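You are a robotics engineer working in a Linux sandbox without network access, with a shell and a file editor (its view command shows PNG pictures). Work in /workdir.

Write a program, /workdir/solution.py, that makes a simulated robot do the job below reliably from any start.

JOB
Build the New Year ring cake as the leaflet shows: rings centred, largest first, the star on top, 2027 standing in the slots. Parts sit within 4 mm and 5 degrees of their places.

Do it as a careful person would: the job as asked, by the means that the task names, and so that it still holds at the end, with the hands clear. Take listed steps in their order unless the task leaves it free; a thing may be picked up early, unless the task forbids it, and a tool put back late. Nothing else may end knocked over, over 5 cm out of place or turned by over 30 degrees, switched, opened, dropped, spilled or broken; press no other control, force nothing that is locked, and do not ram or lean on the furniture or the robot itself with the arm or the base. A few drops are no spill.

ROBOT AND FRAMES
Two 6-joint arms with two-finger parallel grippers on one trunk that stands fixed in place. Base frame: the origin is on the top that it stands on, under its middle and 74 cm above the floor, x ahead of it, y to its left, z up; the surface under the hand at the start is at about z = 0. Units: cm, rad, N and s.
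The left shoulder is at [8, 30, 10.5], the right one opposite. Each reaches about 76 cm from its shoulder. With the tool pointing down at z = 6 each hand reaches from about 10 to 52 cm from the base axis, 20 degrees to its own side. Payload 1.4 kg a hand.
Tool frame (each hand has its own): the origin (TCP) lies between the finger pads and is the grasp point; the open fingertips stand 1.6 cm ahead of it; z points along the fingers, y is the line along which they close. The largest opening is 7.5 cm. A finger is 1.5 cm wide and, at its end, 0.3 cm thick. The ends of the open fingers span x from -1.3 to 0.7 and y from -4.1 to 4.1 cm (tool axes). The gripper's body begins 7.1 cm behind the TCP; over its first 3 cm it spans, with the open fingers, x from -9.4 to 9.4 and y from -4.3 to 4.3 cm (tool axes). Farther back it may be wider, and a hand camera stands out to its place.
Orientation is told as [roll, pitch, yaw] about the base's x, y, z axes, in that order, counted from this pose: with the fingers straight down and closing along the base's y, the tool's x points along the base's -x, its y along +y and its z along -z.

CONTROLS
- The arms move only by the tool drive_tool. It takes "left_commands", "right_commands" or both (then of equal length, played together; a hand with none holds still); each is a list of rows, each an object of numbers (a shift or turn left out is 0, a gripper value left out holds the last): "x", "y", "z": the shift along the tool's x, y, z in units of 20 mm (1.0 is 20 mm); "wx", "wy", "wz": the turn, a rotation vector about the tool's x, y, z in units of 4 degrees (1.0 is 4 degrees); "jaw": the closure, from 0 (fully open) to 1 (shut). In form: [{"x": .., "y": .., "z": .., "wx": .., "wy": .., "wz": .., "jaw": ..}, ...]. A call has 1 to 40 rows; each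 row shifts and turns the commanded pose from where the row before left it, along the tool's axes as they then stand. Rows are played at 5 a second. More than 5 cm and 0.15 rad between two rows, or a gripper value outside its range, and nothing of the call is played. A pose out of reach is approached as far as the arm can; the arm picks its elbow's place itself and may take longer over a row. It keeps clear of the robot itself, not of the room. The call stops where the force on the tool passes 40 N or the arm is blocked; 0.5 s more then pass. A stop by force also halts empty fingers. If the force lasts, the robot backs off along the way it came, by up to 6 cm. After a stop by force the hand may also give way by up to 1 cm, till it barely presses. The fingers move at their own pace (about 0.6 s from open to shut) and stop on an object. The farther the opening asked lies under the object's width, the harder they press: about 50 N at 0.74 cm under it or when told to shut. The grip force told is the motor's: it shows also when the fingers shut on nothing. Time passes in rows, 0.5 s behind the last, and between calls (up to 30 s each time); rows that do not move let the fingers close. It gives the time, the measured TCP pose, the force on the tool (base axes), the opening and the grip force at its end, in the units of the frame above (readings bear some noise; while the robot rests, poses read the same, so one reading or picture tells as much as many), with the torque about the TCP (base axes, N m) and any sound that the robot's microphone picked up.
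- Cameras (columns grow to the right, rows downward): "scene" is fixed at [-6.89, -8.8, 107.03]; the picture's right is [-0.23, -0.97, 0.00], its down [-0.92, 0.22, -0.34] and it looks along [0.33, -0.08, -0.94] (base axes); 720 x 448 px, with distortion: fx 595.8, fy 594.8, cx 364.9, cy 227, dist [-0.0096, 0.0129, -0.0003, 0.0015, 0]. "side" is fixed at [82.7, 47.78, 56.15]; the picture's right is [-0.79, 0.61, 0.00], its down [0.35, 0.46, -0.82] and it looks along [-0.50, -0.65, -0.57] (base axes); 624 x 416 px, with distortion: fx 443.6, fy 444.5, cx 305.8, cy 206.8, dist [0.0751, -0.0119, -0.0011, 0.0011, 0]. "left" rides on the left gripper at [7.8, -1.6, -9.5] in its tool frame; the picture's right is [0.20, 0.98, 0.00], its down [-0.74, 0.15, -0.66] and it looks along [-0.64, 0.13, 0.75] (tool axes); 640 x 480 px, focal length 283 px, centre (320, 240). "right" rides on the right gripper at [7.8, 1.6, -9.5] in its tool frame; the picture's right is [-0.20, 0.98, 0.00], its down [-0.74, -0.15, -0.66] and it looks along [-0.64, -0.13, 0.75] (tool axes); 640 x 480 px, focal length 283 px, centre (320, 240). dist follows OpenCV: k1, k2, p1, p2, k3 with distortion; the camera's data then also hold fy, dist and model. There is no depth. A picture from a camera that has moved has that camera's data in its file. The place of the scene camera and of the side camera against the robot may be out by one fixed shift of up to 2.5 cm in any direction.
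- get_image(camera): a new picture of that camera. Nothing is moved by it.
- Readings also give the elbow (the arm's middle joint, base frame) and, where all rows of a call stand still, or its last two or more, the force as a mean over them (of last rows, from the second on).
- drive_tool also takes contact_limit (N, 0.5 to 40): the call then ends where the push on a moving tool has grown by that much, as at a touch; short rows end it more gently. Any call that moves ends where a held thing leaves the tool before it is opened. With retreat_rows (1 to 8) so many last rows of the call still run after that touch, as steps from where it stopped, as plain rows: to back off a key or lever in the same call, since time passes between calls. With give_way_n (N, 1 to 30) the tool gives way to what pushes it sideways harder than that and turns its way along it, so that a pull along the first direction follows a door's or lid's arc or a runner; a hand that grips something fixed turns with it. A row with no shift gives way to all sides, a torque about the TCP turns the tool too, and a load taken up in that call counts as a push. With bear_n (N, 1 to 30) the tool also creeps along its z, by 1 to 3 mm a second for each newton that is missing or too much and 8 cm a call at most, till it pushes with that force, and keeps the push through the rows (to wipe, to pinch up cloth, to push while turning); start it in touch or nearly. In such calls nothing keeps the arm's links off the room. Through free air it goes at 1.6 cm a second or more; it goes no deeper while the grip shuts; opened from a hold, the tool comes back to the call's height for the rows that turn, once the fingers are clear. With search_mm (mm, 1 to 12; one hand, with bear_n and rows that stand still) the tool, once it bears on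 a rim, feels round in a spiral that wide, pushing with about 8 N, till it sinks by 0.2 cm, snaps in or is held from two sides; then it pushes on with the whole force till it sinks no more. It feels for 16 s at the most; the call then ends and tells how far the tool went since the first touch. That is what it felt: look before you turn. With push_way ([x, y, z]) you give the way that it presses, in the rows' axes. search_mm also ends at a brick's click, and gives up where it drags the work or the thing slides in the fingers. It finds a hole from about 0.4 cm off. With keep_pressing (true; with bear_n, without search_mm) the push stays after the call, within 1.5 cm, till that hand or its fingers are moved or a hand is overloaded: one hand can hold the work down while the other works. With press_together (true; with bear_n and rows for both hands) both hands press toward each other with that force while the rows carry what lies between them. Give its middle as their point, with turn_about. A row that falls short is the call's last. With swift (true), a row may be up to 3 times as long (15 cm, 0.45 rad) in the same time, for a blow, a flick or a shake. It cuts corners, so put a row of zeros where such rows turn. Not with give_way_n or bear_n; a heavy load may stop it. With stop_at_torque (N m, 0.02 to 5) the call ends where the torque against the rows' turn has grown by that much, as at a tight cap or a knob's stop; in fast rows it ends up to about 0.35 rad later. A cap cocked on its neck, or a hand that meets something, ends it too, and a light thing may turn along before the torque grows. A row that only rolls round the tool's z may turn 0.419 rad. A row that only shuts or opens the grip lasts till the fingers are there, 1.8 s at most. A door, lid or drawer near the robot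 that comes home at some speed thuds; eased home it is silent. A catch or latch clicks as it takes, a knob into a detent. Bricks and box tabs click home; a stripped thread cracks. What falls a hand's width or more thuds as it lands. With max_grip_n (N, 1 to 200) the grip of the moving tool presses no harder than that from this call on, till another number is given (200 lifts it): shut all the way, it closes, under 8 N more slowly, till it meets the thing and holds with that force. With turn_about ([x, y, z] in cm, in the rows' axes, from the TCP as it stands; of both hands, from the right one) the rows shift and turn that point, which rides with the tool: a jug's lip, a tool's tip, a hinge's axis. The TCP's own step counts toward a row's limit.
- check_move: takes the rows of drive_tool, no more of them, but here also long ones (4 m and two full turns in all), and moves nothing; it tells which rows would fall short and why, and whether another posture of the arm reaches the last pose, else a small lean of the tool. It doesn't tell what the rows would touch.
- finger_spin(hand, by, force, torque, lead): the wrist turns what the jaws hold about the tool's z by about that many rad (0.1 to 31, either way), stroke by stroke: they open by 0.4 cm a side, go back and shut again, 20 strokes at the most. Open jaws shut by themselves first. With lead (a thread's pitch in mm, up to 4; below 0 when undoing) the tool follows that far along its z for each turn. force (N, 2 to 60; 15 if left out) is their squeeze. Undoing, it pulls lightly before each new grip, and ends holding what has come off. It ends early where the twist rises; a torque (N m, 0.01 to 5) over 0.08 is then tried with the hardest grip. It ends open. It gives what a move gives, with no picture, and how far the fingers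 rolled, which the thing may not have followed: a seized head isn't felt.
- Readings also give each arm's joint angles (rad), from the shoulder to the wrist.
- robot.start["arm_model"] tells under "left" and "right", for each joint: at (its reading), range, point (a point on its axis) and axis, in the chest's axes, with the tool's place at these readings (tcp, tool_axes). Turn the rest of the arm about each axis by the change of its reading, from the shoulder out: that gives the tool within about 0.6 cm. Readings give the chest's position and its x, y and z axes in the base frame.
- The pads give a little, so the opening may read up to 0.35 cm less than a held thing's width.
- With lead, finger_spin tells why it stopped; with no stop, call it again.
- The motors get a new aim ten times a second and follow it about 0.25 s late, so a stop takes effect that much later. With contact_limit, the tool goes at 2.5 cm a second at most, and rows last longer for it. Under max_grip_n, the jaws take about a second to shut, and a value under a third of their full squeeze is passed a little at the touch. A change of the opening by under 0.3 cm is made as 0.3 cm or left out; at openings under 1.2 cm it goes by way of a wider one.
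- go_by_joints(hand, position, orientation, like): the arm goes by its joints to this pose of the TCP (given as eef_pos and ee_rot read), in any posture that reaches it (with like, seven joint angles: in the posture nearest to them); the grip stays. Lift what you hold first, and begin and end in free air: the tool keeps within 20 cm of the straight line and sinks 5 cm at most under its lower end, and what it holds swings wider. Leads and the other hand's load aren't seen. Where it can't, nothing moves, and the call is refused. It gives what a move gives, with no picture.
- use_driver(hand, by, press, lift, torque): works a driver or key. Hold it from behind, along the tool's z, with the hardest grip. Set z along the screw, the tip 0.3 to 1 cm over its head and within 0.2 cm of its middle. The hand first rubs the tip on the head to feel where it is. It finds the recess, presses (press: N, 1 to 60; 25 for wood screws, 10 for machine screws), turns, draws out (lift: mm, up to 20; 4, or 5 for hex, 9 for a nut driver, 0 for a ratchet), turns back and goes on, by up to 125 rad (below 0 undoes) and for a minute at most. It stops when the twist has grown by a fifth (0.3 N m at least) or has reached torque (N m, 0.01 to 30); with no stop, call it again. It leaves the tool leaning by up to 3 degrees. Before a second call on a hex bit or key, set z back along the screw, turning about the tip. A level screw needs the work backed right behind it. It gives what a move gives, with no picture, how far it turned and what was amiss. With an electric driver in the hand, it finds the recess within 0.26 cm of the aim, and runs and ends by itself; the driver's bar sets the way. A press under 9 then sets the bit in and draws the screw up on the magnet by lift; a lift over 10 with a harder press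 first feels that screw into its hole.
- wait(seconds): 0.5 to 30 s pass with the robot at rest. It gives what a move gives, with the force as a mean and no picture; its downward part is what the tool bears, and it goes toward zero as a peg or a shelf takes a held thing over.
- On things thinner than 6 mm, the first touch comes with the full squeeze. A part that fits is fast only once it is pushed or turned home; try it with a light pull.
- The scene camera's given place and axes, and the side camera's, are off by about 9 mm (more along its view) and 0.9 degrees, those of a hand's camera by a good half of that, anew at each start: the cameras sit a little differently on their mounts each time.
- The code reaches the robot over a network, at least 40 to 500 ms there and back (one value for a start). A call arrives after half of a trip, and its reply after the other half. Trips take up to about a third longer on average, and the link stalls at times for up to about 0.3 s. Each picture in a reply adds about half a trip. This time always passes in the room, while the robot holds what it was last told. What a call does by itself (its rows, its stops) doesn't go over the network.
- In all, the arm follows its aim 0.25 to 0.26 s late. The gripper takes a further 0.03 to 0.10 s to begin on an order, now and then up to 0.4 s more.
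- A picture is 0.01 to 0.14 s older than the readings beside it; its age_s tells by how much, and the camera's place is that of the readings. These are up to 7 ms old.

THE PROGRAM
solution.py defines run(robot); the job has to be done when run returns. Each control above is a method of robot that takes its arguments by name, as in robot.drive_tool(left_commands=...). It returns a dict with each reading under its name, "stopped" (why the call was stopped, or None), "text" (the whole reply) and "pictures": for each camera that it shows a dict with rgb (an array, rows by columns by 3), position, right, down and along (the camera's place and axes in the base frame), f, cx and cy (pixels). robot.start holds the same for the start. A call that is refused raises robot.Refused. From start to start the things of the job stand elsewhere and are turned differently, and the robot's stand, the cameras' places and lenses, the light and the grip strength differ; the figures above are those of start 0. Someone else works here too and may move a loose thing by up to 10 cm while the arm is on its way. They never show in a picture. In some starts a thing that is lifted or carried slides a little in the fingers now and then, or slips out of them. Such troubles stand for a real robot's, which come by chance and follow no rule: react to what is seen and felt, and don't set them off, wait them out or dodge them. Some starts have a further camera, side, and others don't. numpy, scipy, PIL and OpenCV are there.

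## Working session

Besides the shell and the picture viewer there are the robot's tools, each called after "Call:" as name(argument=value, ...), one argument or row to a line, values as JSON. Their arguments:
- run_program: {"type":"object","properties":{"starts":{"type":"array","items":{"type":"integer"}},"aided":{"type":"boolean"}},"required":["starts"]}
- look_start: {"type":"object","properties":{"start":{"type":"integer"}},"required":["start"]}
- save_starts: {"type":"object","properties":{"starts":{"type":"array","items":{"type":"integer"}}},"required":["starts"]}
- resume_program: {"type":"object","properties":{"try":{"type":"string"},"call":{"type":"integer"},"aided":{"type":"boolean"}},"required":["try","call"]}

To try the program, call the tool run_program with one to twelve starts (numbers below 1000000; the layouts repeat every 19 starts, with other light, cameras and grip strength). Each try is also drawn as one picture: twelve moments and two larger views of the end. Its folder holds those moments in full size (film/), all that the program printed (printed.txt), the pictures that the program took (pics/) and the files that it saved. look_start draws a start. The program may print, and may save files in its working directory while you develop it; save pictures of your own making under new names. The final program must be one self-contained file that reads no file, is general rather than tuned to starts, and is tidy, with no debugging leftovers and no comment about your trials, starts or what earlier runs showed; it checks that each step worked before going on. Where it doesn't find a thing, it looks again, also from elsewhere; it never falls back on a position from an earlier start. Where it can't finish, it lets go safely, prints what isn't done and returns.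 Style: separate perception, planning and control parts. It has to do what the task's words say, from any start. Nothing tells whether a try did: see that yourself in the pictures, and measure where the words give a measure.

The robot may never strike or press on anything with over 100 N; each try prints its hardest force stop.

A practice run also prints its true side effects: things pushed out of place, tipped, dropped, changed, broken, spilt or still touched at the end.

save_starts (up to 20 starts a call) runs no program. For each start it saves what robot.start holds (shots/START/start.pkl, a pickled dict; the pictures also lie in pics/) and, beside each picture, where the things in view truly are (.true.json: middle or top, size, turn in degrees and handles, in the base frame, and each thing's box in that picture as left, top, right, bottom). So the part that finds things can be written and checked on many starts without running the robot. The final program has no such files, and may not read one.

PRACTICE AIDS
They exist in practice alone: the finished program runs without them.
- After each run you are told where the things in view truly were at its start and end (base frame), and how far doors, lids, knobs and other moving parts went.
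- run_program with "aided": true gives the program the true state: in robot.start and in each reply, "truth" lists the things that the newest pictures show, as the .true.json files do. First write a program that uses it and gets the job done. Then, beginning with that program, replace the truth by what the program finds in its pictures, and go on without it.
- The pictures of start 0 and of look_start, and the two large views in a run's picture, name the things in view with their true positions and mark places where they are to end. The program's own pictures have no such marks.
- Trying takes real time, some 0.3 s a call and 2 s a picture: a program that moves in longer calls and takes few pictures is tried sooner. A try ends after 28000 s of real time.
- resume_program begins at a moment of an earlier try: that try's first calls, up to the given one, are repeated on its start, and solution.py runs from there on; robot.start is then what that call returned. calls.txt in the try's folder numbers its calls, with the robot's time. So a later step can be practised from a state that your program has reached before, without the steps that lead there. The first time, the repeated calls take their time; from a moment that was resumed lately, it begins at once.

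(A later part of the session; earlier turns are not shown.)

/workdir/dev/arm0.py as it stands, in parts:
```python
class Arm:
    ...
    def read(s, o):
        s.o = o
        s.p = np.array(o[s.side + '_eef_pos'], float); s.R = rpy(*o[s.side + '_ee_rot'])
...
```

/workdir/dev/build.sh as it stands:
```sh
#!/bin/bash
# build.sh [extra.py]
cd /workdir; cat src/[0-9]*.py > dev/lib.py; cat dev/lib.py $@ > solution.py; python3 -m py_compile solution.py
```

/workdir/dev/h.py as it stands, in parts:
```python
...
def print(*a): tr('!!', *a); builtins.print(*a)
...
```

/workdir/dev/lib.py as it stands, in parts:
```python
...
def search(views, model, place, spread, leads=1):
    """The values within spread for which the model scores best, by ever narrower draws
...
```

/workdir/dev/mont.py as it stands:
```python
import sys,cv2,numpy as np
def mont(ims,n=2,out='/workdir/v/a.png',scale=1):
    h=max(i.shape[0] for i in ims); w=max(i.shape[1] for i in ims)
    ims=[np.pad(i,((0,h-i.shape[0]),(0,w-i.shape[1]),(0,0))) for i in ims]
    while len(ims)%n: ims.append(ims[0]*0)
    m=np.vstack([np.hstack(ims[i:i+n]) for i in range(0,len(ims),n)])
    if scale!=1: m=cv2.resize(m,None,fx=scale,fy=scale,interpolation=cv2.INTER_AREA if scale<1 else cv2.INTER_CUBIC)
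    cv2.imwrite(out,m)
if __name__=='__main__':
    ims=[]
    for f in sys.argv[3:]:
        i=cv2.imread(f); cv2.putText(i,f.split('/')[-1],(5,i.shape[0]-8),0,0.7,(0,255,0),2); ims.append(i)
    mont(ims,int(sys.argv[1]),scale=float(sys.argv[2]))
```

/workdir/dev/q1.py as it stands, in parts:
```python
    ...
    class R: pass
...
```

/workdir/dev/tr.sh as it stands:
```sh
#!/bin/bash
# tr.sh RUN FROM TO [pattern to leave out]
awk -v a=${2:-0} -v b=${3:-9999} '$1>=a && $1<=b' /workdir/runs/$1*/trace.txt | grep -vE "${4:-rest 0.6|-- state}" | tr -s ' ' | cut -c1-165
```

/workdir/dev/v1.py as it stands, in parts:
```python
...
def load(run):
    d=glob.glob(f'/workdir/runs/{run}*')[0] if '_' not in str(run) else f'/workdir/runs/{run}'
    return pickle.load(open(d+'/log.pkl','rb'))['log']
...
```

```bash
cd /workdir; dev/tr.sh 049_start226 300 860 'rest |-- state|seat|lowered|stacked|tip |look_at|recognise' | cut -c1-150 | head -110
```

```text
 300 #44 held 0.31 1.35/2 [ 0.18 0. -0.05 -0.03 -0.01 0.01 0.88] err [ 0.82 -0.31 -0.04] T1/1 OFF [-0.2 -0.26] z-0.1 T1 Y61
 307 judged [-0.17 -0.3 0. ] board 1.00/83
 307 the 14.8 cm ring right cost 1.2 width 1.5 pitch -0.1 [ 42.67 -20.52 2.6 ] -> [ 42.84 -20.22 2.6 ]
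 330 #48 held 0.87 1.45/3 [-0.11 -0.02 -0.24 0.02 0. 0. 0.93] err [ 0.37 -0.35 -0.19] T0/1 OFF [ 0. -0.26] z0.0 T1 Y61
 330 #49 held 0.85 1.45/3 [-0.11 -0.02 -0.27 0.02 0. -0. 0.92] err [ 0.41 -0.35 -0.22] T0/1 OFF [ 0. -0.26] z0.0 T1 Y61
 342 !! Trouble: the right arm was stopped: stopped in row 1 (right hand): the held thing left the tool; the commanded pose is now the measured one
 364 inspected #53 16.0:LOST 14.8:LOST
 377 found the 14.8 cm ring [ 42.77 -20.14 2.37] Y118 err [-0.07 0.04 -0.23] T0/0
 523 found the 16.0 cm ring [ 43. -19.69 1.76] Y-176 err [0.08 0.55 0.56] T5/0
 546 inspected #69 16.0:0.81 14.8:0.03
 546 the 14.8 cm ring right cost 17.9 width 1.5 pitch -0.3 [ 42.84 -20.2 2.37] -> [ 46.02 -58.45 0.4 ]
 571 #72 held 0.83 1.24/2 [-0.24 -0.01 -0.19 0.01 0.01 0. 0.88] err [ 0.13 -0.78 0.02] T0/0 
 580 #73 held 0.86 1.08/3 [-0.42 -0.1 -0.55 -0.27 0.03 -0.01 0.86] err [ 0.06 -0.41 0.9 ] T80/80 
 587 #74 held 0.86 1.08/3 [-0.51 -0.13 -0.59 -0.43 0.05 0.01 0.87] err [-0.31 -0.51 0.71] T75/75 OFF [ 4.4 -35.56] z-5.3 T75 Y43
 591 ** MOVED almond ring7.6 [46.6, -58.6, 1.1] -94.0 -> [46.3, -59.0, 1.1] -95.0 tilt 0
 596 !! Trouble: the right arm was stopped: stopped in row 9 (right hand): the held thing left the tool; the commanded pose is now the measured one
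 607 found the 14.8 cm ring [ 45.57 -59.66 0.61] Y97 err [-0.03 -0.17 0.21] T0/0
 607 the 16.0 cm ring right cost 1.1 width 1.5 pitch 0.1 [ 42.41 -20.77 1.74] -> [ 42.84 -20.22 1.2 ]
 639 !! Trouble: the right arm was stopped: stopped in row 1 (right hand): the held thing left the tool; the commanded pose is now the measured one
 650 inspected #80 16.0:0.08
 650 the 14.8 cm ring right cost 2.5 width 1.5 pitch -0.4 [ 45.57 -59.66 0.61] -> [ 42.84 -20.22 2.6 ]
 676 #83 held 0.91 1.88/4 [-0.06 0.13 0.08 0.02 0.01 -0. 0.92] err [-0.17 -0.56 -0.05] T0/0 
 689 !! Trouble: the 14.8 cm ring is not in the fingers
 701 found the 14.8 cm ring [ 45.59 -59.85 0.65] Y141 err [-0. -0.16 0.25] T0/0
 701 the 14.8 cm ring right cost 4.1 width 1.5 pitch -0.4 [ 45.59 -59.85 0.65] -> [ 42.84 -20.22 2.6 ]
 732 ** MOVED almond ring7.6 [46.4, -58.9, 1.1] -95.0 -> [46.4, -59.3, 1.1] -95.0 tilt 0
 733 #88 held 0.90 1.84/3 [0.14 0.17 0.07 0.01 0. 0.01 0.88] err [-0.18 -0.92 -0.01] T0/0 
 746 !! Trouble: the 14.8 cm ring is not in the fingers
 758 found the 14.8 cm ring [ 45.42 -59.71 0.61] Y-20 err [-0.08 -0.12 0.21] T0/0
 758 the 14.8 cm ring right cost 3.5 width 1.5 pitch -0.5 [ 45.42 -59.71 0.61] -> [ 42.84 -20.22 2.6 ]
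 787 ** MOVED almond ring7.6 [46.4, -59.3, 1.1] -95.0 -> [46.3, -59.9, 1.1] -96.0 tilt 0
 788 #93 held 0.77 1.51/4 [-0.09 0.1 0.1 -0.01 -0. -0.01 0.84] err [-0.14 -1.16 -0.09] T0/0 
 802 !! Trouble: the 14.8 cm ring is not in the fingers
 814 found the 14.8 cm ring [ 45.36 -59.7 0.62] Y-7 err [-0.03 -0.21 0.22] T0/0
 814 the 14.8 cm ring right cost 3.5 width 1.5 pitch -0.3 [ 45.36 -59.7 0.62] -> [ 42.84 -20.22 2.6 ]
 840 #98 held 0.88 1.29/4 [ 0.09 -0.06 0.09 -0.01 -0. 0. 0.9 ] err [-0.36 -0.68 -0.11] T0/0 
 848 #99 held 0.91 1.19/3 [ 0.3 -0.07 0.03 -0. -0.02 -0.03 0.88] err [-0.22 -0.38 0.79] T66/66 
 855 #100 held 0.83 1.19/3 [ 0.29 -0.08 0.02 0. -0.01 -0.03 0.88] err [ 0.26 -0.34 0.66] T65/66 OFF [-4. 4.44] z-2.6 T66 Y105
```

```bash
cd /workdir; dev/tr.sh 049_start219 585 702 'rest 0.6|-- state|seat|lowered|look_at' | cut -c1-170 | head -60; dev/tr.sh 049_start226 215 307 'rest |-- state|lowered|look_at|recognise' | cut -c1-150 | head -50
```

```text
 587 #101 rest 0.5 0.78/143 step [ 0.18 0.06 -0.36] err [ 0.08 -0.02 -0.25] T0/0 OFF [ 0.11 -0.03] z0.0 T0 Y-34
 587 stacked 8.8 0.78/142 [-0.08 0.04] err [-0. 0.05 -0. ] T0/0
 587 stacked 10.0 0.54/61 [-0.03 -0.03] err [-0.04 -0.06 -0. ] T0/0
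 587 judged [0.1 0.02 0. ] board 0.75/79
 587 the 7.6 cm ring right cost 0.7 width 1.5 pitch -0.2 [ 48.87 -62. 0.4 ] -> [ 40.98 -24.93 11. ]
 593 #102 rest 1.5 0.87/138 step [ 0.32 -0.73 0.49] err [ 0.17 -0.55 0.49] T1/0 
 595 #103 rest 0.4 0.86/127 step [ 0.32 -0.34 0.59] err [ 0.48 -0.89 1.08] T1/0 
 604 #104 held 0.88 1.27/6 [-0.04 -0.08 -0.16 0.01 0.01 0.01 0.83] err [0.11 0.06 0.59] T1/1 
 610 #105 held 0.92 1.27/6 [-0.04 -0.08 -0.15 0.01 0.01 0.01 0.83] err [ 0.14 -0.08 0.77] T0/2 OFF [ 3.11 -38.33] z-9.6 T2 Y-24
 616 #106 held 0.89 1.27/6 [-0.05 -0.07 -0.12 0.01 0.01 0.02 0.83] err [ 0.15 -0.01 0.38] T1/0 OFF [ 3.51 -38.83] z-10.6 T0 Y-24
 620 #107 held 0.89 1.27/6 [-0.04 -0.08 -0.08 0.01 0.02 0.02 0.84] err [0.07 0.1 0.36] T1/0 OFF [ 3.21 -38.53] z-10.6 T0 Y-25
 620 tip 0.57 hover 0.20
 625 !! Trouble: the right arm cannot reach
 625 the 7.6 cm ring right cost 0.4 width 1.5 pitch -0.2 [ 44.47 -63.77 0.4 ] -> [ 40.98 -24.93 11. ]
 627 #108 rest 1.5 0.90/148 step [ 0.35 -0.1 0.52] err [ 0.19 -0.44 0.52] T1/0 
 632 #109 rest 0.4 0.89/134 step [-0.19 -0.04 0.04] err [-0. -0.47 0.56] T1/0 
 638 #110 held 0.91 1.15/7 [-0.02 -0.07 0.06 0.01 0.02 0.02 0.78] err [0.18 0.14 0.37] T1/0 
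 641 #111 held 0.94 1.13/6 [-0.03 -0.07 0.05 0.01 0.03 0.02 0.78] err [0.29 0.12 0.47] T1/1 
 647 #112 held 0.85 1.15/5 [ 0.12 -0.1 0.18 0.01 0.01 0.01 0.77] err [-0.11 0.72 -0.11] T1/1 OFF [-0.09 -0.03] z1.9 T1 Y7
 649 #113 held 0.81 1.15/7 [ 0.12 -0.1 0.19 0.02 0. 0.02 0.76] err [-0.05 0.76 0.02] T1/1 OFF [ 0.11 -0.13] z0.5 T1 Y7
 649 tip 0.30 hover 0.44
 654 #114 rest 0.5 0.59/98 step [ 0.34 0.27 -0.55] err [ 0.28 0.29 -0.41] T0/0 OFF [ 0.11 -0.13] z0.0 T0 Y7
 654 stacked 7.6 0.48/80 [-0.04 -0.09] err [-0.05 0.55 -0. ] T0/0
 654 stacked 8.8 0.48/49 [-0.04 -0.1 ] err [-0.01 0.15 -0. ] T0/0
 654 judged [0.02 0.35 0. ] board 0.64/61
 654 the 7.6 cm ring right cost 0.3 width 1.5 pitch -0.2 [ 41. -24.58 11. ] -> [ 40.98 -24.93 11. ]
 657 #115 rest 1.5 0.58/96 step [ 0.18 -0.13 -0.11] err [ 0.08 0.34 -0.11] T0/0 
 657 stacked 7.6 0.59/98 [-0.05 -0.01] err [ 0.07 0.34 -0. ] T0/0
 657 stacked 8.8 0.54/54 [-0.01 0.14] err [ 0.06 -0.08 -0. ] T0/0
 660 #116 rest 0.4 0.54/86 step [ 0.32 -0.13 -0.62] err [ 0.38 0.22 -0.62] T1/0 
 660 #116 rest 0.8 0.55/87 step [ 0.38 -0.13 -0.69] err [ 0.43 0.23 -0.69] T2/0 
 660 stacked 7.6 0.49/77 [-0.07 -0.15] err [-0.02 0.29 -0. ] T0/0
 660 stacked 8.8 0.59/57 [0.08 0.1 ] err [-0.03 -0.08 -0. ] T0/0
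 670 #117 held 0.82 1.20/4 [ 0.26 0.02 0.15 0.01 -0. 0.01 0.8 ] err [-0.22 0.41 0.03] T0/0 OFF [ 0.21 -1.03] z0.0 T0 Y8
 670 #118 held 0.83 1.20/4 [ 0.26 0.03 0.15 0.01 -0. 0.01 0.8 ] err [-0.23 0.51 0.03] T0/0 OFF [ 0.21 -1.13] z0.0 T0 Y8
 673 #119 held 0.77 1.20/4 [ 0.26 0.03 0.16 0.01 -0. 0.02 0.8 ] err [-0.16 0.49 0.01] T0/0 OFF [ 0.11 -1.13] z0.1 T0 Y7
 673 tip 0.39 hover 0.21
 678 #120 rest 0.5 0.51/85 step [ 0.23 -0.49 -0.12] err [ 0.06 0.42 -0.12] T0/0 OFF [ 0.11 -0.93] z0.0 T0 Y8
 678 #120 rest 1.0 0.53/88 step [ 0.25 -0.48 -0.16] err [ 0.09 0.42 -0.16] T1/0 OFF [ 0.11 -0.93] z0.0 T0 Y8
 678 !! Trouble: the 7.6 cm ring is not where it was
 701 inspected #124 16.0:0.20 14.8:0.10 13.6:0.22 12.4:0.08 11.2:0.05 10.0:LOST 8.8:LOST 7.6:LOST
 220 #32 held 0.92 1.33/2 [ 0.03 -0.01 -0.07 -0. 0.01 0.02 0.88] err [ 0.65 0.67 -0.08] T0/0 OFF [-0.3 -0.16] z0.0 T0 Y-69
 220 seat [-0.06 0.13 0.05] board 1.00/76
 227 #33 held 0.92 1.33/3 [ 0.03 -0. -0.11 -0.01 0. 0.01 0.88] err [ 0.62 0.58 -0.05] T0/1 OFF [-0.1 0.04] z-0.1 T1 Y-68
 227 seat [-0.02 0.04 0.08] board 1.00/73
 232 #34 held 0.91 1.33/3 [ 0.03 0. -0.15 -0.01 0.01 0.02 0.89] err [ 0.61 0.44 -0.2 ] T0/1 OFF [-0.1 -0.06] z0.0 T1 Y-68
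 232 seat [-0.02 -0.1 0.01] board 0.99/72
 236 #35 held 0.91 1.33/3 [ 0.03 0. -0.2 0. 0.01 0.02 0.89] err [ 0.63 0.4 -0.08] T0/0 OFF [ 0. -0.06] z0.0 T0 Y-68
 236 seat [ 0.01 -0.08 0.08] board 0.96/68
 241 #36 held 0.93 1.35/2 [ 0.03 -0. -0.21 -0.01 0.01 0.02 0.88] err [ 0.58 0.59 -0.05] T0/1 OFF [ 0. -0.06] z-0.1 T1 Y-69
 241 seat [-0.04 0.12 0.11] board 1.00/73
 241 tip 0.36 hover 0.10
 247 stacked 16.0 0.86/224 [-0.11 0.07] err [-0.02 0.01 0. ] T0/0
 247 judged [-0.02 -0.05 0. ] board 0.99/135
 247 the 14.8 cm ring right cost 2.7 width 1.5 pitch -0.4 [ 46.17 -58.2 0.4 ] -> [ 42.84 -20.22 2.6 ]
 270 #40 held 0.93 1.43/2 [ 0.06 -0.02 0.09 -0.01 0. 0. 0.92] err [-0.15 -0.62 -0.03] T0/0 
 279 #41 held 0.93 1.36/2 [ 0.04 -0.03 -0.03 -0. 0.02 -0.01 0.89] err [-0.16 -0.39 0.69] T65/65 
 286 #42 held 0.79 1.36/2 [ 0.03 -0.03 -0.01 -0. 0.02 -0. 0.89] err [ 0.19 -0.25 0.55] T65/66 OFF [-4.9 2.94] z-0.4 T66 Y65
 286 seat [0. 0. 0.] board 1.00/10
 293 #43 held 0.68 1.35/2 [ 0.18 0. -0.05 -0.03 -0.01 0.01 0.88] err [ 0.62 -0.51 -0.19] T1/2 OFF [-1.6 1.04] z-0.1 T2 Y60
 293 seat [-0.03 -0.12 -0.01] board 1.00/53
 300 #44 held 0.31 1.35/2 [ 0.18 0. -0.05 -0.03 -0.01 0.01 0.88] err [ 0.82 -0.31 -0.04] T1/1 OFF [-0.2 -0.26] z-0.1 T1 Y61
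 300 seat [-0.03 -0.15 0.02] board 1.00/50
 300 tip 0.39 hover 0.20
 307 stacked 14.8 0.79/151 [0.09 0.04] err [ 0.03 -0.04 0. ] T0/0
 307 stacked 16.0 0.86/79 [-0.11 -0.01] err [ 0.07 -0.07 0. ] T0/0
 307 judged [-0.17 -0.3 0. ] board 1.00/83
 307 the 14.8 cm ring right cost 1.2 width 1.5 pitch -0.1 [ 42.67 -20.52 2.6 ] -> [ 42.84 -20.22 2.6 ]
```

```bash
cd /workdir/dev; cat v1.py; OMP_NUM_THREADS=1 python3 v1.py 049_start226 82 83 88 93; ls ../v
```

```text
from lib import *
import pickle,sys,glob
from mont import mont
np.set_printoptions(precision=2,suppress=True,linewidth=170)
def load(run):
    d=glob.glob(f'/workdir/runs/{run}*')[0] if '_' not in str(run) else f'/workdir/runs/{run}'
    return pickle.load(open(d+'/log.pkl','rb'))['log']
def pic_of(e):
    p=e['pic']
    return dict(p,rgb=cv2.imdecode(p['rgb'],1)) if p['rgb'].ndim<3 else p
def view_of(e):
    v=View(pic_of(e),e['cam']);v.hide_hand(e['tool'],e['opening']);return v
def draw(v,model,pose,im=None,k=2,col=None):
    if im is None: im=cv2.resize(v.rgb[:,:,::-1].astype('u1'),None,fx=k,fy=k,interpolation=cv2.INTER_CUBIC)
    o=outline_in(v,model,pose)
    if len(o.points)==0: return im
    px,n=o.seen_in(v,pose);d,f=model.edges(v,pose,o,px,n,2);ok=f&(np.abs(d)<2*model.roughness)
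    for p,s in zip(px,ok):
        cv2.circle(im,tuple(((p+.5)*k-.5).round().astype(int).tolist()),1,col or ((0,255,0) if s else (255,0,255)),-1)
    return im
def tile(ims,cols,path='/workdir/v/a.png'):
    h=max(i.shape[0] for i in ims);w=max(i.shape[1] for i in ims);rows=-(-len(ims)//cols)
    out=np.zeros((rows*h,cols*w,3),'u1')
    for k,i in enumerate(ims): out[k//cols*h:k//cols*h+i.shape[0],k%cols*w:k%cols*w+i.shape[1]]=i
    cv2.imwrite(path,out)
if __name__=='__main__':
    L=load(sys.argv[1]);ims=[]
    for i in map(int,sys.argv[2:]):
        im=np.ascontiguousarray(pic_of(L[i])['rgb'][:,:,::-1]);cv2.putText(im,str(i),(5,20),0,.7,(0,255,255),2);ims.append(im)
    tile(ims,2 if len(ims)<5 else 3)
a.png
b.png
c.png
m0.png
m1.png
m2.png
m3.png
m4.png
```

View /workdir/v/a.png

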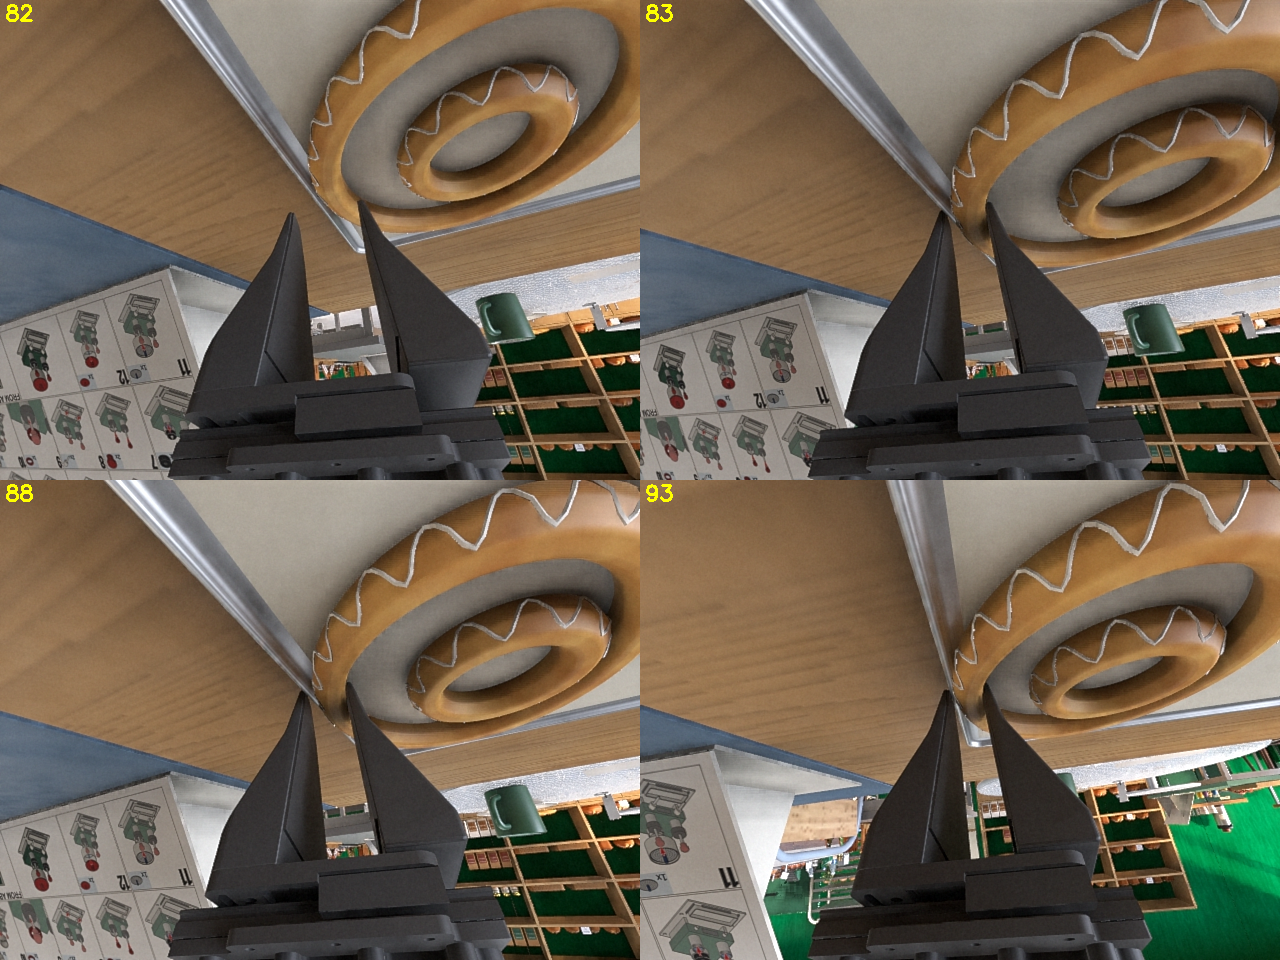

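```bash
cd /workdir; dev/tr.sh 049_start211 985 1400 'rest 0.6|-- state|lowered|look_at|seat' | cut -c1-150 | head -75
```

```text
 987 #162 held 0.73 0.78/24 [-0.02 -0.01 0.26 -0. 0. 0. 1. ] err [-0.04 -0.38 -0.11] T0/0 
 989 #163 held 0.65 0.78/25 [-0.01 -0.01 0.25 -0.01 0. 0. 1. ] err [-0.05 -0.34 -0.06] T0/0 
 991 #164 held 0.62 0.78/25 [-0.02 -0.01 0.26 -0. -0. 0. 1. ] err [ 0.23 -0.16 -0.12] T0/0 OFF [-0.31 0.03] z2.6 T0 Y-1
 996 #165 held 0.67 0.78/25 [-0.02 -0.03 0.27 -0.01 -0.01 -0. 1. ] err [ 0.06 -0.27 -0.15] T0/1 OFF [0.09 0.13] z1.3 T1 Y-1
1000 #166 held 0.66 0.78/25 [-0.02 -0.02 0.27 -0.01 -0.01 -0. 1. ] err [ 0.02 -0.23 -0.05] T0/1 OFF [ 0.09 -0.17] z1.4 T1 Y-1
1003 #167 held 0.59 0.78/25 [-0.02 -0.01 0.27 -0.01 -0.01 0. 1. ] err [ 0.16 -0.26 -0.08] T0/1 OFF [-0.11 0.13] z1.2 T1 Y0
1006 #168 held 0.55 0.78/25 [-0.02 -0.01 0.27 -0.01 -0.01 0. 1. ] err [ 0.15 -0.14 -0.19] T0/1 OFF [-0.01 0.13] z0.0 T1 Y-1
1010 #169 rest 0.5 0.72/55 step [-0.08 0.05 -0.01] err [ 0.11 -0.1 0.12] T0/0 OFF [-0.01 0.13] z0.0 T0 Y-1
1010 judged [-0.01 0.13 0.06] board 1.00/98
1010 a figure 7 left cost 0.2 width 0.8 pitch -0.1 [15.48 13.98 0.62] -> [24.17 -1.91 1.2 ]
1013 #170 rest 1.5 0.94/87 step [ 0.02 -0.12 -0.02] err [-0.14 -0.36 -0.21] T0/0 
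1016 #171 rest 0.4 0.84/65 step [-0.01 0.05 0.01] err [-0.15 -0.33 -0.19] T0/0 
1022 #172 held 0.94 0.78/12 [-0.02 -0. 0.18 -0.02 0.01 0.01 1. ] err [-0.06 -0.29 -0.24] T0/1 
1024 #173 held 0.76 0.78/13 [-0.02 -0. 0.18 -0.02 0.01 0. 1. ] err [-0.11 -0.26 -0.24] T0/0 
1030 #174 held 0.84 0.78/13 [-0.02 -0.01 0.18 -0.02 0.01 0. 1. ] err [ 0.24 -0.17 -0.2 ] T0/1 OFF [-0.32 0.14] z2.2 T1 Y-1
1035 #175 held 0.80 0.78/13 [-0.02 -0.03 0.18 -0.01 0.01 0. 1. ] err [ 0.25 -0.2 -0.1 ] T0/0 OFF [-0.02 0.04] z1.3 T0 Y-1
1038 #176 held 0.79 0.78/13 [-0.02 -0.02 0.18 -0.01 0.02 0. 1. ] err [ 0.14 -0.3 -0.11] T0/1 OFF [-0.02 0.24] z1.2 T1 Y-1
1041 #177 held 0.79 0.78/13 [-0.03 -0.02 0.18 -0.01 0.02 0. 1. ] err [ 0.08 -0.22 -0.15] T0/1 OFF [-0.02 0.14] z1.1 T1 Y0
1044 #178 held 0.86 0.78/13 [-0.04 -0.01 0.19 -0.01 0.02 0. 1. ] err [ 0.19 -0.23 -0.16] T0/1 OFF [-0.02 0.04] z0.1 T1 Y0
1049 #179 rest 0.5 0.86/71 step [ 0.02 0.25 -0.08] err [ 0.22 -0.06 0.11] T0/0 OFF [-0.02 0.14] z0.0 T0 Y0
1049 judged [0.06 0.05 0.01] board 0.98/86
1049 a figure 0 left cost 10.3 width 0.8 pitch 0.2 [11.44 41.28 2.08] -> [22.64 32.3 0.4 ]
1059 #180 rest 1.5 0.56/94 step [-0.39 2.52 0. ] err [ 0.41 46.42 1.24] T10/0 
1059 !! Trouble: a figure 0 has moved
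1066 #182 recognise 0:-72/79 0:-18/60
1083 #183 recognise 0:-26/55/-31 0:-65/67/-58 0:-28/73/-40
1115 #186 recognise 0:0/0/0/34 0:0/0/0/38 0:0/0/0/36 0:0/0/0/34
1138 #187 recognise 0:0/0/31/30 0:0/0/30/33 0:0/0/30/19 0:0/0/33/14
1138 found a figure 0 [10.66 -3.31 1.07] Y164 err [-0.17 -0.21 0.27] T0/0
1138 a figure 0 left cost 9.5 width 0.8 pitch -0.1 [10.66 -3.31 1.07] -> [22.64 32.3 0.4 ]
1161 #188 rest 1.5 0.55/66 step [ 0.25 -0.16 -0.07] err [ 0.08 -0.36 0.2 ] T0/0 
1161 #188 rest 3.0 0.68/52 step [ 1.87 5.42 -0.21] err [1.68 5.34 0.06] T2/0 
1161 !! Trouble: a figure 0 has moved
1170 #190 recognise 0:0/38 0:0/45
1188 #191 recognise 0:0/46/50 0:0/45/49
1188 found a figure 0 [10.76 -3.35 1.16] Y-16 err [-0.07 -0.25 0.36] T0/0
1209 a figure 0 right cost 1.4 width 0.8 pitch -0.2 [10.76 -3.35 1.16] -> [24.47 8.12 1.2 ]
1217 #192 rest 1.5 0.58/55 step [ 0.02 0.21 -0.12] err [-0.08 -0.08 0.24] T0/0 
1223 #193 rest 0.4 0.75/83 step [ 0.01 0.21 -0.27] err [-0.03 0.14 -0.03] T0/0 
1230 #194 held 0.00 0.78/12 [ 0.27 -0. 0.27 0. -0.01 -0. 1. ] err [-0.02 0.08 -0.03] T0/1 
1232 ** MOVED two1 [14.3, 1.0, 3.7] -105.0 -> [14.2, 0.7, 3.7] -105.0 tilt 0
1232 #195 held 0.00 0.78/13 [ 0.27 -0. 0.27 0. -0.01 -0. 1. ] err [-0.01 0.14 0.01] T0/1 
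1236 #196 held 0.68 0.78/12 [ 0.28 -0.01 0.28 0. -0. -0. 1. ] err [ 0.05 0.06 -0.1 ] T0/1 OFF [-0.2 -0.49] z2.4 T1 Y0
1241 #197 held 0.73 0.78/13 [ 0.26 -0. 0.26 0. -0. -0. 1. ] err [ 0.06 0.1 -0.13] T0/1 OFF [-0.1 -0.29] z1.2 T1 Y0
1244 #198 held 0.70 0.78/13 [ 0.28 0.01 0.27 -0.02 -0. -0.01 1. ] err [ 0.15 0.07 -0.14] T1/1 OFF [-0.3 -0.59] z0.7 T1 Y-1
1248 #199 held 0.69 0.78/12 [ 0.28 0.01 0.27 -0.02 -0. -0.01 1. ] err [ 0. 0.15 -0.07] T0/1 OFF [-0.2 -0.59] z0.7 T1 Y0
1249 #200 held 0.66 0.78/12 [ 0.28 0.01 0.27 -0.02 -0.01 -0.01 1. ] err [-0.04 0.23 -0.07] T0/1 OFF [-0.2 -0.59] z0.7 T1 Y0
1253 #201 held 0.64 0.78/12 [ 0.29 0.01 0.27 -0.01 -0.01 -0.01 1. ] err [ 0. 0.19 -0.16] T0/1 OFF [-0.3 -0.39] z0.9 T1 Y0
1257 #202 held 0.67 0.78/12 [ 0.29 -0.02 0.25 0.01 -0.01 0. 1. ] err [-0.03 0.12 -0.16] T1/1 OFF [-0.1 0.11] z1.5 T1 Y0
1260 #203 held 0.68 0.78/12 [ 0.29 0.01 0.24 -0.01 -0.01 -0.01 1. ] err [ 0.09 0.15 -0.1 ] T1/1 OFF [-0.2 -0.19] z1.1 T1 Y0
1262 #204 held 0.64 0.78/13 [ 0.29 0.01 0.24 -0.01 -0.01 -0.01 1. ] err [ 0.18 0.02 -0.15] T0/1 OFF [-0.3 -0.19] z0.7 T1 Y0
1267 #205 held 0.58 0.78/12 [ 0.28 -0. 0.23 0. -0.01 -0. 1. ] err [ 0.04 0.14 -0.15] T1/1 OFF [-0.1 -0.39] z1.1 T1 Y0
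1270 #206 held 0.66 0.78/12 [ 0.28 0.01 0.23 -0.01 -0.02 -0.01 1. ] err [ 0.09 0.11 -0.2 ] T0/1 OFF [-0.2 -0.29] z1.0 T1 Y0
1274 #207 held 0.83 0.78/12 [ 0.3 0.02 0.24 -0.02 -0.02 -0.01 1. ] err [ 0.11 0.17 -0.1 ] T0/1 OFF [ 0.1 -0.09] z1.6 T1 Y0
1277 #208 held 0.62 0.78/12 [ 0.28 -0.01 0.23 -0.01 -0.02 -0. 1. ] err [ 0.12 0.28 -0.23] T0/4 OFF [ 0. -0.29] z0.5 T4 Y0
1281 #209 rest 0.5 0.92/72 step [0.12 0.39 0.06] err [ 0.2 0.3 -0.06] T0/13 OFF [0. 0.11] z0.0 T13 Y-1
1281 judged [0.1 0.36 0.09] board 1.00/84
1291 a figure 0 left cost 0.4 width 0.8 pitch -0.1 [24.57 8.47 1.29] -> [24.47 8.12 1.2 ]
1300 #210 rest 1.5 0.87/74 step [-0.05 -0.13 0.01] err [ 0.03 0.12 -0.2 ] T0/13 
1304 #211 rest 0.4 0.64/61 step [ 0.05 -0.35 0.06] err [ 0.03 -0.23 -0.14] T1/13 
1311 #212 held 0.46 0.78/10 [-0.09 -0. 0.42 -0. 0. -0. 1. ] err [-0.11 -0.23 -0.14] T0/13 OFF [0.1 0.11] z0.0 T13 Y-4
1313 #213 held 0.59 0.78/10 [-0.1 -0.04 0.43 -0.01 0. -0. 1. ] err [-0.02 -0.25 -0.08] T0/13 OFF [0. 0.21] z1.1 T13 Y-4
1315 #214 held 0.71 0.78/10 [-0.1 -0.05 0.44 -0. 0. -0. 1. ] err [ 0.02 -0.26 -0.07] T0/13 OFF [-0.2 0.31] z2.1 T13 Y0
1320 #215 held 0.61 0.78/10 [-0.1 -0.05 0.44 -0. 0. -0. 1. ] err [ 0.04 -0.22 -0.2 ] T0/13 OFF [0.1 0.21] z0.8 T13 Y0
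1323 #216 held 0.53 0.78/10 [-0.1 -0.05 0.44 -0.01 0. -0. 1. ] err [ 0.08 -0.25 -0.07] T0/13 OFF [0. 0.31] z1.0 T13 Y0
1326 #217 held 0.62 0.78/10 [-0.09 -0.05 0.44 0.01 -0. -0. 1. ] err [ 0.03 -0.2 -0.17] T0/13 OFF [0. 0.21] z0.0 T13 Y0
1331 #218 rest 0.5 0.79/65 step [0.15 0.52 0.03] err [ 0.14 0.31 -0.18] T0/12 OFF [0. 0.21] z0.0 T12 Y0
1331 judged [0.1 0.48 0.08] board 1.00/129
1331 a figure 0 left cost 0.4 width 0.8 pitch -0.1 [24.57 8.59 1.28] -> [24.47 8.12 1.2 ]
1333 #219 rest 1.5 0.80/70 step [0.1 0.19 0.12] err [ 0.18 0.39 -0.1 ] T1/12 
1337 #220 rest 0.4 0.76/173 step [-0.25 -0.62 0.11] err [-0.13 -0.15 0.01] T1/12 
1344 #221 held 0.62 0.78/12 [ 0. -0.05 0.29 -0.01 -0.01 0. 1. ] err [-0.02 -0.11 0.01] T1/13 OFF [0. 0.21] z0.0 T13 Y-1
1346 #222 held 0.65 0.78/12 [ 0. -0.06 0.29 -0. -0.01 -0. 1. ] err [ 0. -0.15 0.06] T0/12 OFF [-0.1 0.31] z1.3 T12 Y-1
1348 #223 held 0.61 0.78/11 [ 0. -0.05 0.3 -0.01 -0.01 -0. 1. ] err [ 0.05 -0.14 0.01] T0/13 OFF [-0.1 0.11] z2.2 T13 Y-1
1352 #224 held 0.64 0.78/11 [-0. -0.06 0.3 -0. -0.01 0. 1. ] err [-0.05 -0.17 0.03] T0/13 OFF [0. 0.21] z0.8 T13 Y0
```

```bash
cd /workdir; cat dev/q1.py; ls shots | head -30; python3 - <<'E'
import json,glob,numpy as np
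for s in (0,2,6,9):
    f=glob.glob(f'shots/{s}/**/*scene*.true.json',recursive=True)[0]
    T=json.load(open(f)); T=T if isinstance(T,list) else T.get('things',T)
    trays=[t for t in T if 'tray' in t['name']]
    for tr in trays:
        a=np.radians(tr['yaw']);R=np.array([[np.cos(a),np.sin(a)],[-np.sin(a),np.cos(a)]])
        print(s,tr['name'],tr['size'],tr['yaw'],tr['foot_top_z'])
        for t in T:
            if 'ring' in t['name']:
                d=R@(np.array(t['centre'][:2])-tr['centre'][:2])
                if np.abs(d).max()<18: print('    ',max(t['size']),d.round(1),t['yaw'])
E
```

```text
"plans all layouts from the truth"
from v1 import *
import lib,json,time,multiprocessing as mp
def builder(k):
    class R: pass
    r=R();r.start=pickle.load(open(f'/workdir/shots/{k}/start.pkl','rb'));b=Builder(r);t=b.table
    tt={}
    for f in glob.glob(f'/workdir/shots/{k}/pics/*.true.json'):
        x=json.load(open(f));x=x if isinstance(x,list) else x['things']
        for o in x: tt[(o['name'],tuple(o['centre']),max(o['size']))]=o
    tt=list(tt.values());pose=lambda o,z:upright(*o['centre'][:2],z,np.radians(o['yaw']+90))
    t.board=pose(next(o for o in tt if 'board' in o['name']),0)
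    for p in t.rings: p.pose=pose(min((o for o in tt if 'ring' in o['name']),key=lambda o:abs(max(o['size'])-2*p.radius)),.4)@turn('z',-np.pi/2)
    t.star.pose=pose(next(o for o in tt if 'star' in o['name']),.4)
    twos=[o for o in tt if 'two' in o['name']]
    for p in t.figures: p.pose=pose(twos.pop() if p.digit=='2' else next(o for o in tt if {'0':'zero','7':'seven'}[p.digit] in o['name']),.8)
    for p in t.parts: p.lost=False
    t.map_ground();t.map_trays()
    d=[length(origin(a.foot)-origin(t.board)) for a in b.arms]
    for a,x in zip(b.arms,d): a.handicap=min((x-min(d))/10,2.)
    return b
def clear(plan,p,t):
    a=plan.arm;room=t.room(p);tools=np.array([p.pose@plan.stance@plan.grasp,plan.goal@plan.grasp]);j=a.solve(tools)
    return min(room_for(a,j,room,o)[0].min() for o in (plan.grip.width,plan.grip.width+1.5)),own_clearance(a,j).min()
def job(k):
    b=builder(k);t=b.table;out=[];t0=time.time()
    for n in range(25):
        p=b.next_part()
        if p is None: break
        plan=plan_move(b.arms,t,p);c,o=clear(plan,p,t);tip=tilt_of(plan.stance)
        name=p.name.replace(' cm ring','').split()[-1]
        out.append('%s%s%.0f'%(name,plan.arm.side[0].upper(),plan.cost)+('e' if isinstance(p,Figure) and plan.grip.width>1 else 'f' if isinstance(p,Star) and plan.grip.width<1 else '')+('c%.1f'%c if c<1 else '')+('o%.1f'%o if o<1 else '')+('t%.2f'%tip if tip>.01 else ''))
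        if not np.isfinite(plan.cost): break
        p.pose=plan.goal
    return '%2d '%k+' '.join(out)+' %.0fs'%(time.time()-t0)
if __name__=='__main__':
    for s in mp.Pool(2).imap(job,list(map(int,sys.argv[1:])) or range(19)): print(s,flush=True)
0
1
10
11
12
13
14
15
16
17
18
2
3
4
5
6
7
8
9
```

```bash
cd /workdir; dev/tr.sh 049_start211 1352 1800 'rest 0.6|-- state|lowered|look_at|seat' | cut -c1-150 | head -60; grep -n "figure 0\|0:[-0-9]" runs/049_start211*/trace.txt | head -8 | cut -c1-200; cd dev; ./build.sh; (OMP_NUM_THREADS=1 python3 q1.py > /tmp/q1.txt 2>&1 &) ; python3 - <<'E'
import json
T=json.load(open('/workdir/shots/0/pics/'+[f for f in __import__('os').listdir('/workdir/shots/0/pics') if 'scene' in f and 'true' in f][0]))
T=T if isinstance(T,list) else T['things']
print([ (t['name'],t['size']) for t in T if 'ring' not in t['name']])
E
```

```text
1352 #224 held 0.64 0.78/11 [-0. -0.06 0.3 -0. -0.01 0. 1. ] err [-0.05 -0.17 0.03] T0/13 OFF [0. 0.21] z0.8 T13 Y0
1355 #225 held 0.61 0.78/12 [ 0.01 -0.05 0.29 0.01 -0.01 0. 1. ] err [-0.02 -0.12 -0.04] T0/13 OFF [0. 0.11] z0.0 T13 Y-1
1360 #226 rest 0.5 0.79/67 step [0.11 0.43 0.05] err [ 0.09 0.2 -0.2 ] T0/13 OFF [0. 0.21] z0.0 T13 Y-1
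1360 judged [0.04 0.36 0.02] board 1.00/134
1360 a figure 2 left cost 4.3 width 0.8 pitch 0.3 [11.12 42.84 -2.39] -> [24.62 13.13 1.2 ]
1367 #227 rest 1.5 0.26/33 step [0.6 4.51 0.01] err [-0.7 44.32 -3.23] T11/0 
1367 #227 rest 3.0 0.27/34 step [0.57 4.57 0.04] err [-0.71 44.3 -3.22] T12/0 
1367 !! Trouble: a figure 2 is not where it was
1376 #229 recognise 2:-35/89 2:-50/21 2:-73/19 2:-68/26 2:-53/23
1390 #230 recognise 2:0/18/-47 2:-55/45/-60 2:-66/34/-50
1417 #233 recognise 2:0/0/35/55 2:0/0/34/55
1417 found a figure 2 [12.14 2.03 0.87] Y-14 err [-0.16 -0.45 0.07] T0/0
1417 a figure 2 left cost 0.6 width 0.8 pitch -0.1 [12.14 2.03 0.87] -> [24.62 13.13 1.2 ]
1430 #234 rest 1.5 0.72/57 step [ 0.28 0.05 -0.02] err [ 0.12 -0.4 0.05] T0/0 
1435 #235 rest 0.4 0.74/58 step [-0.06 0.13 -0.07] err [ 0.1 -0.3 -0.02] T0/0 
1441 #236 held 0.75 0.75/44 [-0.14 0.02 0.4 -0.01 0.01 0. 1. ] err [-0.06 -0.45 0.02] T0/0 
1443 #237 held 0.62 0.75/44 [-0.12 -0. 0.39 -0.01 0.01 0. 1. ] err [ 0.05 -0.36 0.01] T0/0 
1451 #238 held 0.72 0.75/44 [-0.11 -0.01 0.39 -0.01 0.01 0. 1. ] err [ 0.02 -0.14 -0.23] T0/0 OFF [ 0.12 -0.1 ] z2.9 T0 Y-1
1456 #239 held 0.53 0.75/44 [-0.12 -0.03 0.4 -0.01 0. -0. 1. ] err [-0.05 -0.29 -0.16] T0/0 OFF [0.12 0.3 ] z1.3 T0 Y0
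1459 #240 held 0.65 0.75/44 [-0.13 -0.01 0.41 -0. 0. 0. 1. ] err [-0.11 -0.25 -0.21] T0/0 OFF [-0.08 0.2 ] z1.2 T0 Y0
1463 #241 held 0.49 0.75/44 [-0.13 -0. 0.41 -0. 0. 0. 1. ] err [-0.04 -0.16 -0.21] T0/0 OFF [0.02 0.1 ] z1.3 T0 Y-1
1466 #242 held 0.63 0.75/44 [-0.17 -0.01 0.44 -0.01 0.01 0. 1. ] err [-0.08 -0.23 -0.18] T0/0 OFF [0.12 0.2 ] z0.0 T0 Y0
1471 #243 rest 0.5 0.83/65 step [ 0.02 0.16 -0.03] err [-0.01 -0.1 -0.05] T0/0 OFF [0.12 0.2 ] z0.0 T0 Y0
1471 judged [ 0.04 0.06 -0.11] board 1.00/128
1482 inspected #245 16.0:0.17 14.8:0.23 13.6:0.13 12.4:0.15 11.2:0.13 10.0:0.14 8.8:0.09 7.6:0.07 6.4:0.39 5.2:0.19 star:0.11 2:0.11 0:0.26 2:0.04 7:0
1482 a figure 0 left cost 0.8 width 0.8 pitch -0.0 [24.64 7.6 1.3 ] -> [24.47 8.12 1.2 ]
1493 #246 rest 1.5 0.85/149 step [-0.16 -0.2 0.04] err [ 0.02 -0.27 -0.24] T13/13 
1497 #247 rest 0.4 0.78/54 step [-0.01 -0.04 0. ] err [ 0.04 -0.31 -0.23] T13/13 
1502 #248 held 0.71 0.78/15 [-0.04 -0.03 0.13 0. 0.01 -0. 1. ] err [-0.11 -0.31 -0.23] T13/13 OFF [0.1 0.21] z0.0 T13 Y-1
1504 #249 held 0.75 0.78/15 [-0.03 -0.02 0.12 -0. 0. -0. 1. ] err [-0.02 -0.27 -0.28] T13/13 OFF [0. 0.31] z1.5 T13 Y-1
1506 #250 held 0.75 0.78/15 [-0.03 -0.02 0.12 -0.01 0. -0. 1. ] err [ 0.06 -0.21 -0.26] T0/0 OFF [-0.2 0.21] z2.8 T0 Y0
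1511 #251 held 0.72 0.78/16 [-0.03 -0.03 0.12 -0.01 0. 0. 1. ] err [-0.02 -0.22 -0.33] T0/0 OFF [-0.1 0.21] z1.4 T0 Y-1
1514 #252 held 0.76 0.78/15 [-0.03 -0.02 0.12 -0. 0. -0. 1. ] err [ 0.08 -0.25 -0.24] T0/0 OFF [0. 0.11] z1.4 T0 Y-1
1518 #253 held 0.75 0.78/16 [-0.04 -0.02 0.12 -0.01 0. -0. 1. ] err [ 0.16 -0.09 -0.22] T0/0 OFF [-0.1 0.11] z1.3 T0 Y0
1520 #254 held 0.80 0.78/15 [-0.03 -0.02 0.12 -0.01 0. -0. 1. ] err [ 0.04 -0.3 -0.32] T0/0 OFF [0. 0.41] z0.7 T0 Y0
1524 #255 held 0.67 0.78/16 [-0.03 -0.03 0.12 -0. 0. 0. 1. ] err [ 0.02 -0.22 -0.3 ] T0/0 OFF [0.1 0.21] z1.4 T0 Y0
1528 #256 held 0.77 0.78/16 [-0.03 -0.02 0.12 -0.01 0. 0. 1. ] err [ 0.1 -0.27 -0.3 ] T0/0 OFF [-0.1 0.31] z1.3 T0 Y-1
1531 #257 held 0.76 0.78/16 [-0.03 -0.03 0.12 -0. 0. 0. 1. ] err [ 0.08 -0.19 -0.27] T0/1 OFF [-0.2 0.31] z1.2 T1 Y-1
1534 #258 held 0.83 0.78/15 [-0.03 -0.03 0.12 -0. 0. 0. 1. ] err [ 0.13 -0.23 -0.29] T0/1 OFF [-0.2 0.31] z0.7 T1 Y0
1538 #259 held 0.77 0.78/16 [-0.03 -0.03 0.12 0. 0. 0. 1. ] err [ 0.11 -0.21 -0.28] T0/0 OFF [0.2 0.01] z1.4 T0 Y-1
1541 #260 held 0.73 0.78/16 [-0.03 -0.03 0.12 0. 0. 0. 1. ] err [ 0.07 -0.25 -0.23] T0/1 OFF [0.2 0.21] z1.4 T1 Y-1
1545 #261 held 0.77 0.78/15 [-0.03 -0.03 0.12 0. 0. -0. 1. ] err [ 0.01 -0.3 -0.34] T0/1 OFF [0.1 0.31] z0.7 T1 Y-1
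1547 #262 held 0.68 0.78/16 [-0.03 -0.03 0.12 -0. 0. 0. 1. ] err [ 0.02 -0.29 -0.26] T0/0 OFF [-0.1 0.21] z1.4 T0 Y0
1550 #263 held 0.84 0.75/15 [-0.03 0. 0.12 -0.01 0. 0. 1. ] err [ 0.03 -0.17 -0.2 ] T0/1 OFF [-0.3 0.31] z0.7 T1 Y0
1554 #264 held 0.69 0.75/15 [-0.03 -0.02 0.12 -0.01 0.01 0. 1. ] err [ 0.14 -0.15 -0.09] T0/1 OFF [-0.1 0.41] z1.3 T1 Y-1
1556 #265 held 0.78 0.75/15 [-0.03 -0.02 0.12 -0.01 0.01 0. 1. ] err [ 0.15 -0.11 -0.21] T0/1 OFF [-0.2 0.51] z0.7 T1 Y0
1561 #266 held 0.66 0.75/15 [-0.03 -0.02 0.11 -0.01 0.01 0. 1. ] err [ 0.05 -0.2 -0.1 ] T0/1 OFF [-0.1 0.11] z1.1 T1 Y0
1564 #267 held 0.69 0.75/15 [-0.04 -0.02 0.12 -0. 0. 0. 1. ] err [ 0.07 -0.24 -0.12] T0/1 OFF [ 0. -0.09] z1.1 T1 Y-1
1568 #268 held 0.70 0.78/15 [-0.04 -0.02 0.12 -0.01 0. -0. 1. ] err [-0.02 -0.28 -0.19] T0/1 OFF [0. 0.01] z0.0 T1 Y0
1572 #269 rest 0.5 0.77/58 step [ 0.12 0.12 -0.08] err [ 0.07 -0.14 -0.02] T0/0 OFF [0. 0.01] z0.0 T0 Y-1
1572 judged [ 0.13 -0.08 -0.07] board 1.00/144
1583 inspected #271 16.0:0.17 14.8:0.23 13.6:0.13 12.4:0.15 11.2:0.12 10.0:0.14 8.8:0.08 7.6:0.08 6.4:0.33 5.2:0.26 star:0.14 2:0.12 0:0.19 2:0.04 7:0
1603 !! The cake is built.
1604 END the 16.0 cm ring OFF [0. 0.14] z0.0 T0 Y-74
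1604 END the 14.8 cm ring OFF [ 0. -0.26] z0.0 T0 Y54
1604 END the 13.6 cm ring OFF [-0.1 0.04] z0.0 T0 Y-9
1604 END the 12.4 cm ring OFF [-0.1 -0.06] z0.0 T0 Y21
1604 END the 11.2 cm ring OFF [-0.1 0.04] z0.0 T0 Y37
1604 END the 10.0 cm ring OFF [ 0. -0.16] z0.0 T0 Y-63
1604 END the 8.8 cm ring OFF [ 0. -0.06] z0.0 T0 Y15
6: 110     #20 recognise star:63/57 star:62/58 star:62/52 2:0/26 2:0/52 0:-51/41 0:0/54 7:38/20 7:4/25 7:0/15 7:0/21
15: 147     #24 recognise 0:45/-13/44/-16 2:1/-16/40/-15
16: 147       found a figure 0 [11.44 41.28  2.08] Y162 err [ 0.58 43.88  1.24] T9/0
145: 540    inspected #82 16.0:0.17 14.8:0.19 13.6:0.11 12.4:0.06
353:1049 a figure 0 left cost 10.3 width 0.8 pitch 0.2 [11.44 41.28  2.08] -> [22.64 32.3   0.4 ]
355:1059 !! Trouble: a figure 0 has moved
359:1066     #182 recognise 0:-72/79 0:-18/60
361:1083     #183 recognise 0:-26/55/-31 0:-65/67/-58 0:-28/73/-40
[('slate cake board', [22.0, 25.0, 1.9]), ('chocolate star topper', [4.4, 3.4, 6.9]), ('chocolate figure two', [3.5, 0.8, 5.8]), ('chocolate figure zero', [3.4, 0.8, 5.9]), ('chocolate figure two', [3.5, 0.8, 5.8]), ('chocolate figure seven', [3.5, 0.8, 5.8])]
```

```bash
cd /workdir; python3 - <<'E'
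import glob,re,numpy as np
rows=[]
for f in sorted(glob.glob('runs/04[1-9]*/trace.txt')):
    L=open(f).read().split('\n');last=None
    for l in L:
        if ' recognise' in l: last=l
        m=re.search(r'found (.*?) \[(.*?)\] Y\S+ err \[(.*?)\]',l)
        if m and last:
            name=m[1].replace(' cm ring','').split()[-1]
            ev=[list(map(int,x.split(':')[1].split('/'))) for x in last.split()[3:] if x.split(':')[0]==name]
            ev=[e for e in ev if sorted(e)[-2]>20 and sum(e)>40]
            if not ev: continue
            e=max(ev,key=sum);err=np.linalg.norm(list(map(float,m[3].split())));z=float(m[2].split()[2])
            rows.append((err,name,e,z,f.split('/')[1]))
print(len(rows))
for r in rows:
    if r[0]>1.2 or min(r[2])<-3 or r[3]<-.2: print('%.1f'%r[0],*r[1:])
E
cat /tmp/q1.txt
```

```text
 0 16.0R3 14.8R2 13.6R3 12.4R1 11.2R1 10.0R8c0.6 8.8R0 7.6R1 6.4R1 5.2R1 starR2 7R0 2R0 0R0 2R0 4s
 1 16.0R2 14.8R3 13.6R2 12.4R1 11.2R1 10.0R5c0.6 8.8R0 7.6R1 6.4R1 5.2R1 starR6c0.2 7R0 2R0 0R2o0.8t0.10 2R0 5s
 2 16.0L3 14.8R3 13.6L1 12.4R3 11.2R3 10.0L1 8.8L1 7.6R2 6.4L1 5.2R3 starL11 starL3 2L0 0L0 2L0 7L0 9s
 3 16.0R2 14.8R2 13.6R3 12.4R1 11.2R1 10.0L14 10.0R2 8.8R0 7.6R1 6.4R1 5.2R1 starR2 7R0 2R0 0R1 2R0 6s
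 4 16.0R2 14.8R4 13.6R3 12.4R1 11.2R1 10.0R8c0.6 8.8R0 7.6R1 6.4R1 5.2R1 starR2 7R0 2R0 0R1o0.1 2R0 6s
 5 16.0R3 14.8R2 13.6R3 12.4R1 11.2R1 10.0R8c0.6 8.8R0 7.6R1 6.4R1 5.2R1 starR2 7R0 2R0 0R0 2R0 4sTraceback (most recent call last):
  File "<stdin>", line 11, in <module>
IndexError: list index out of range
```

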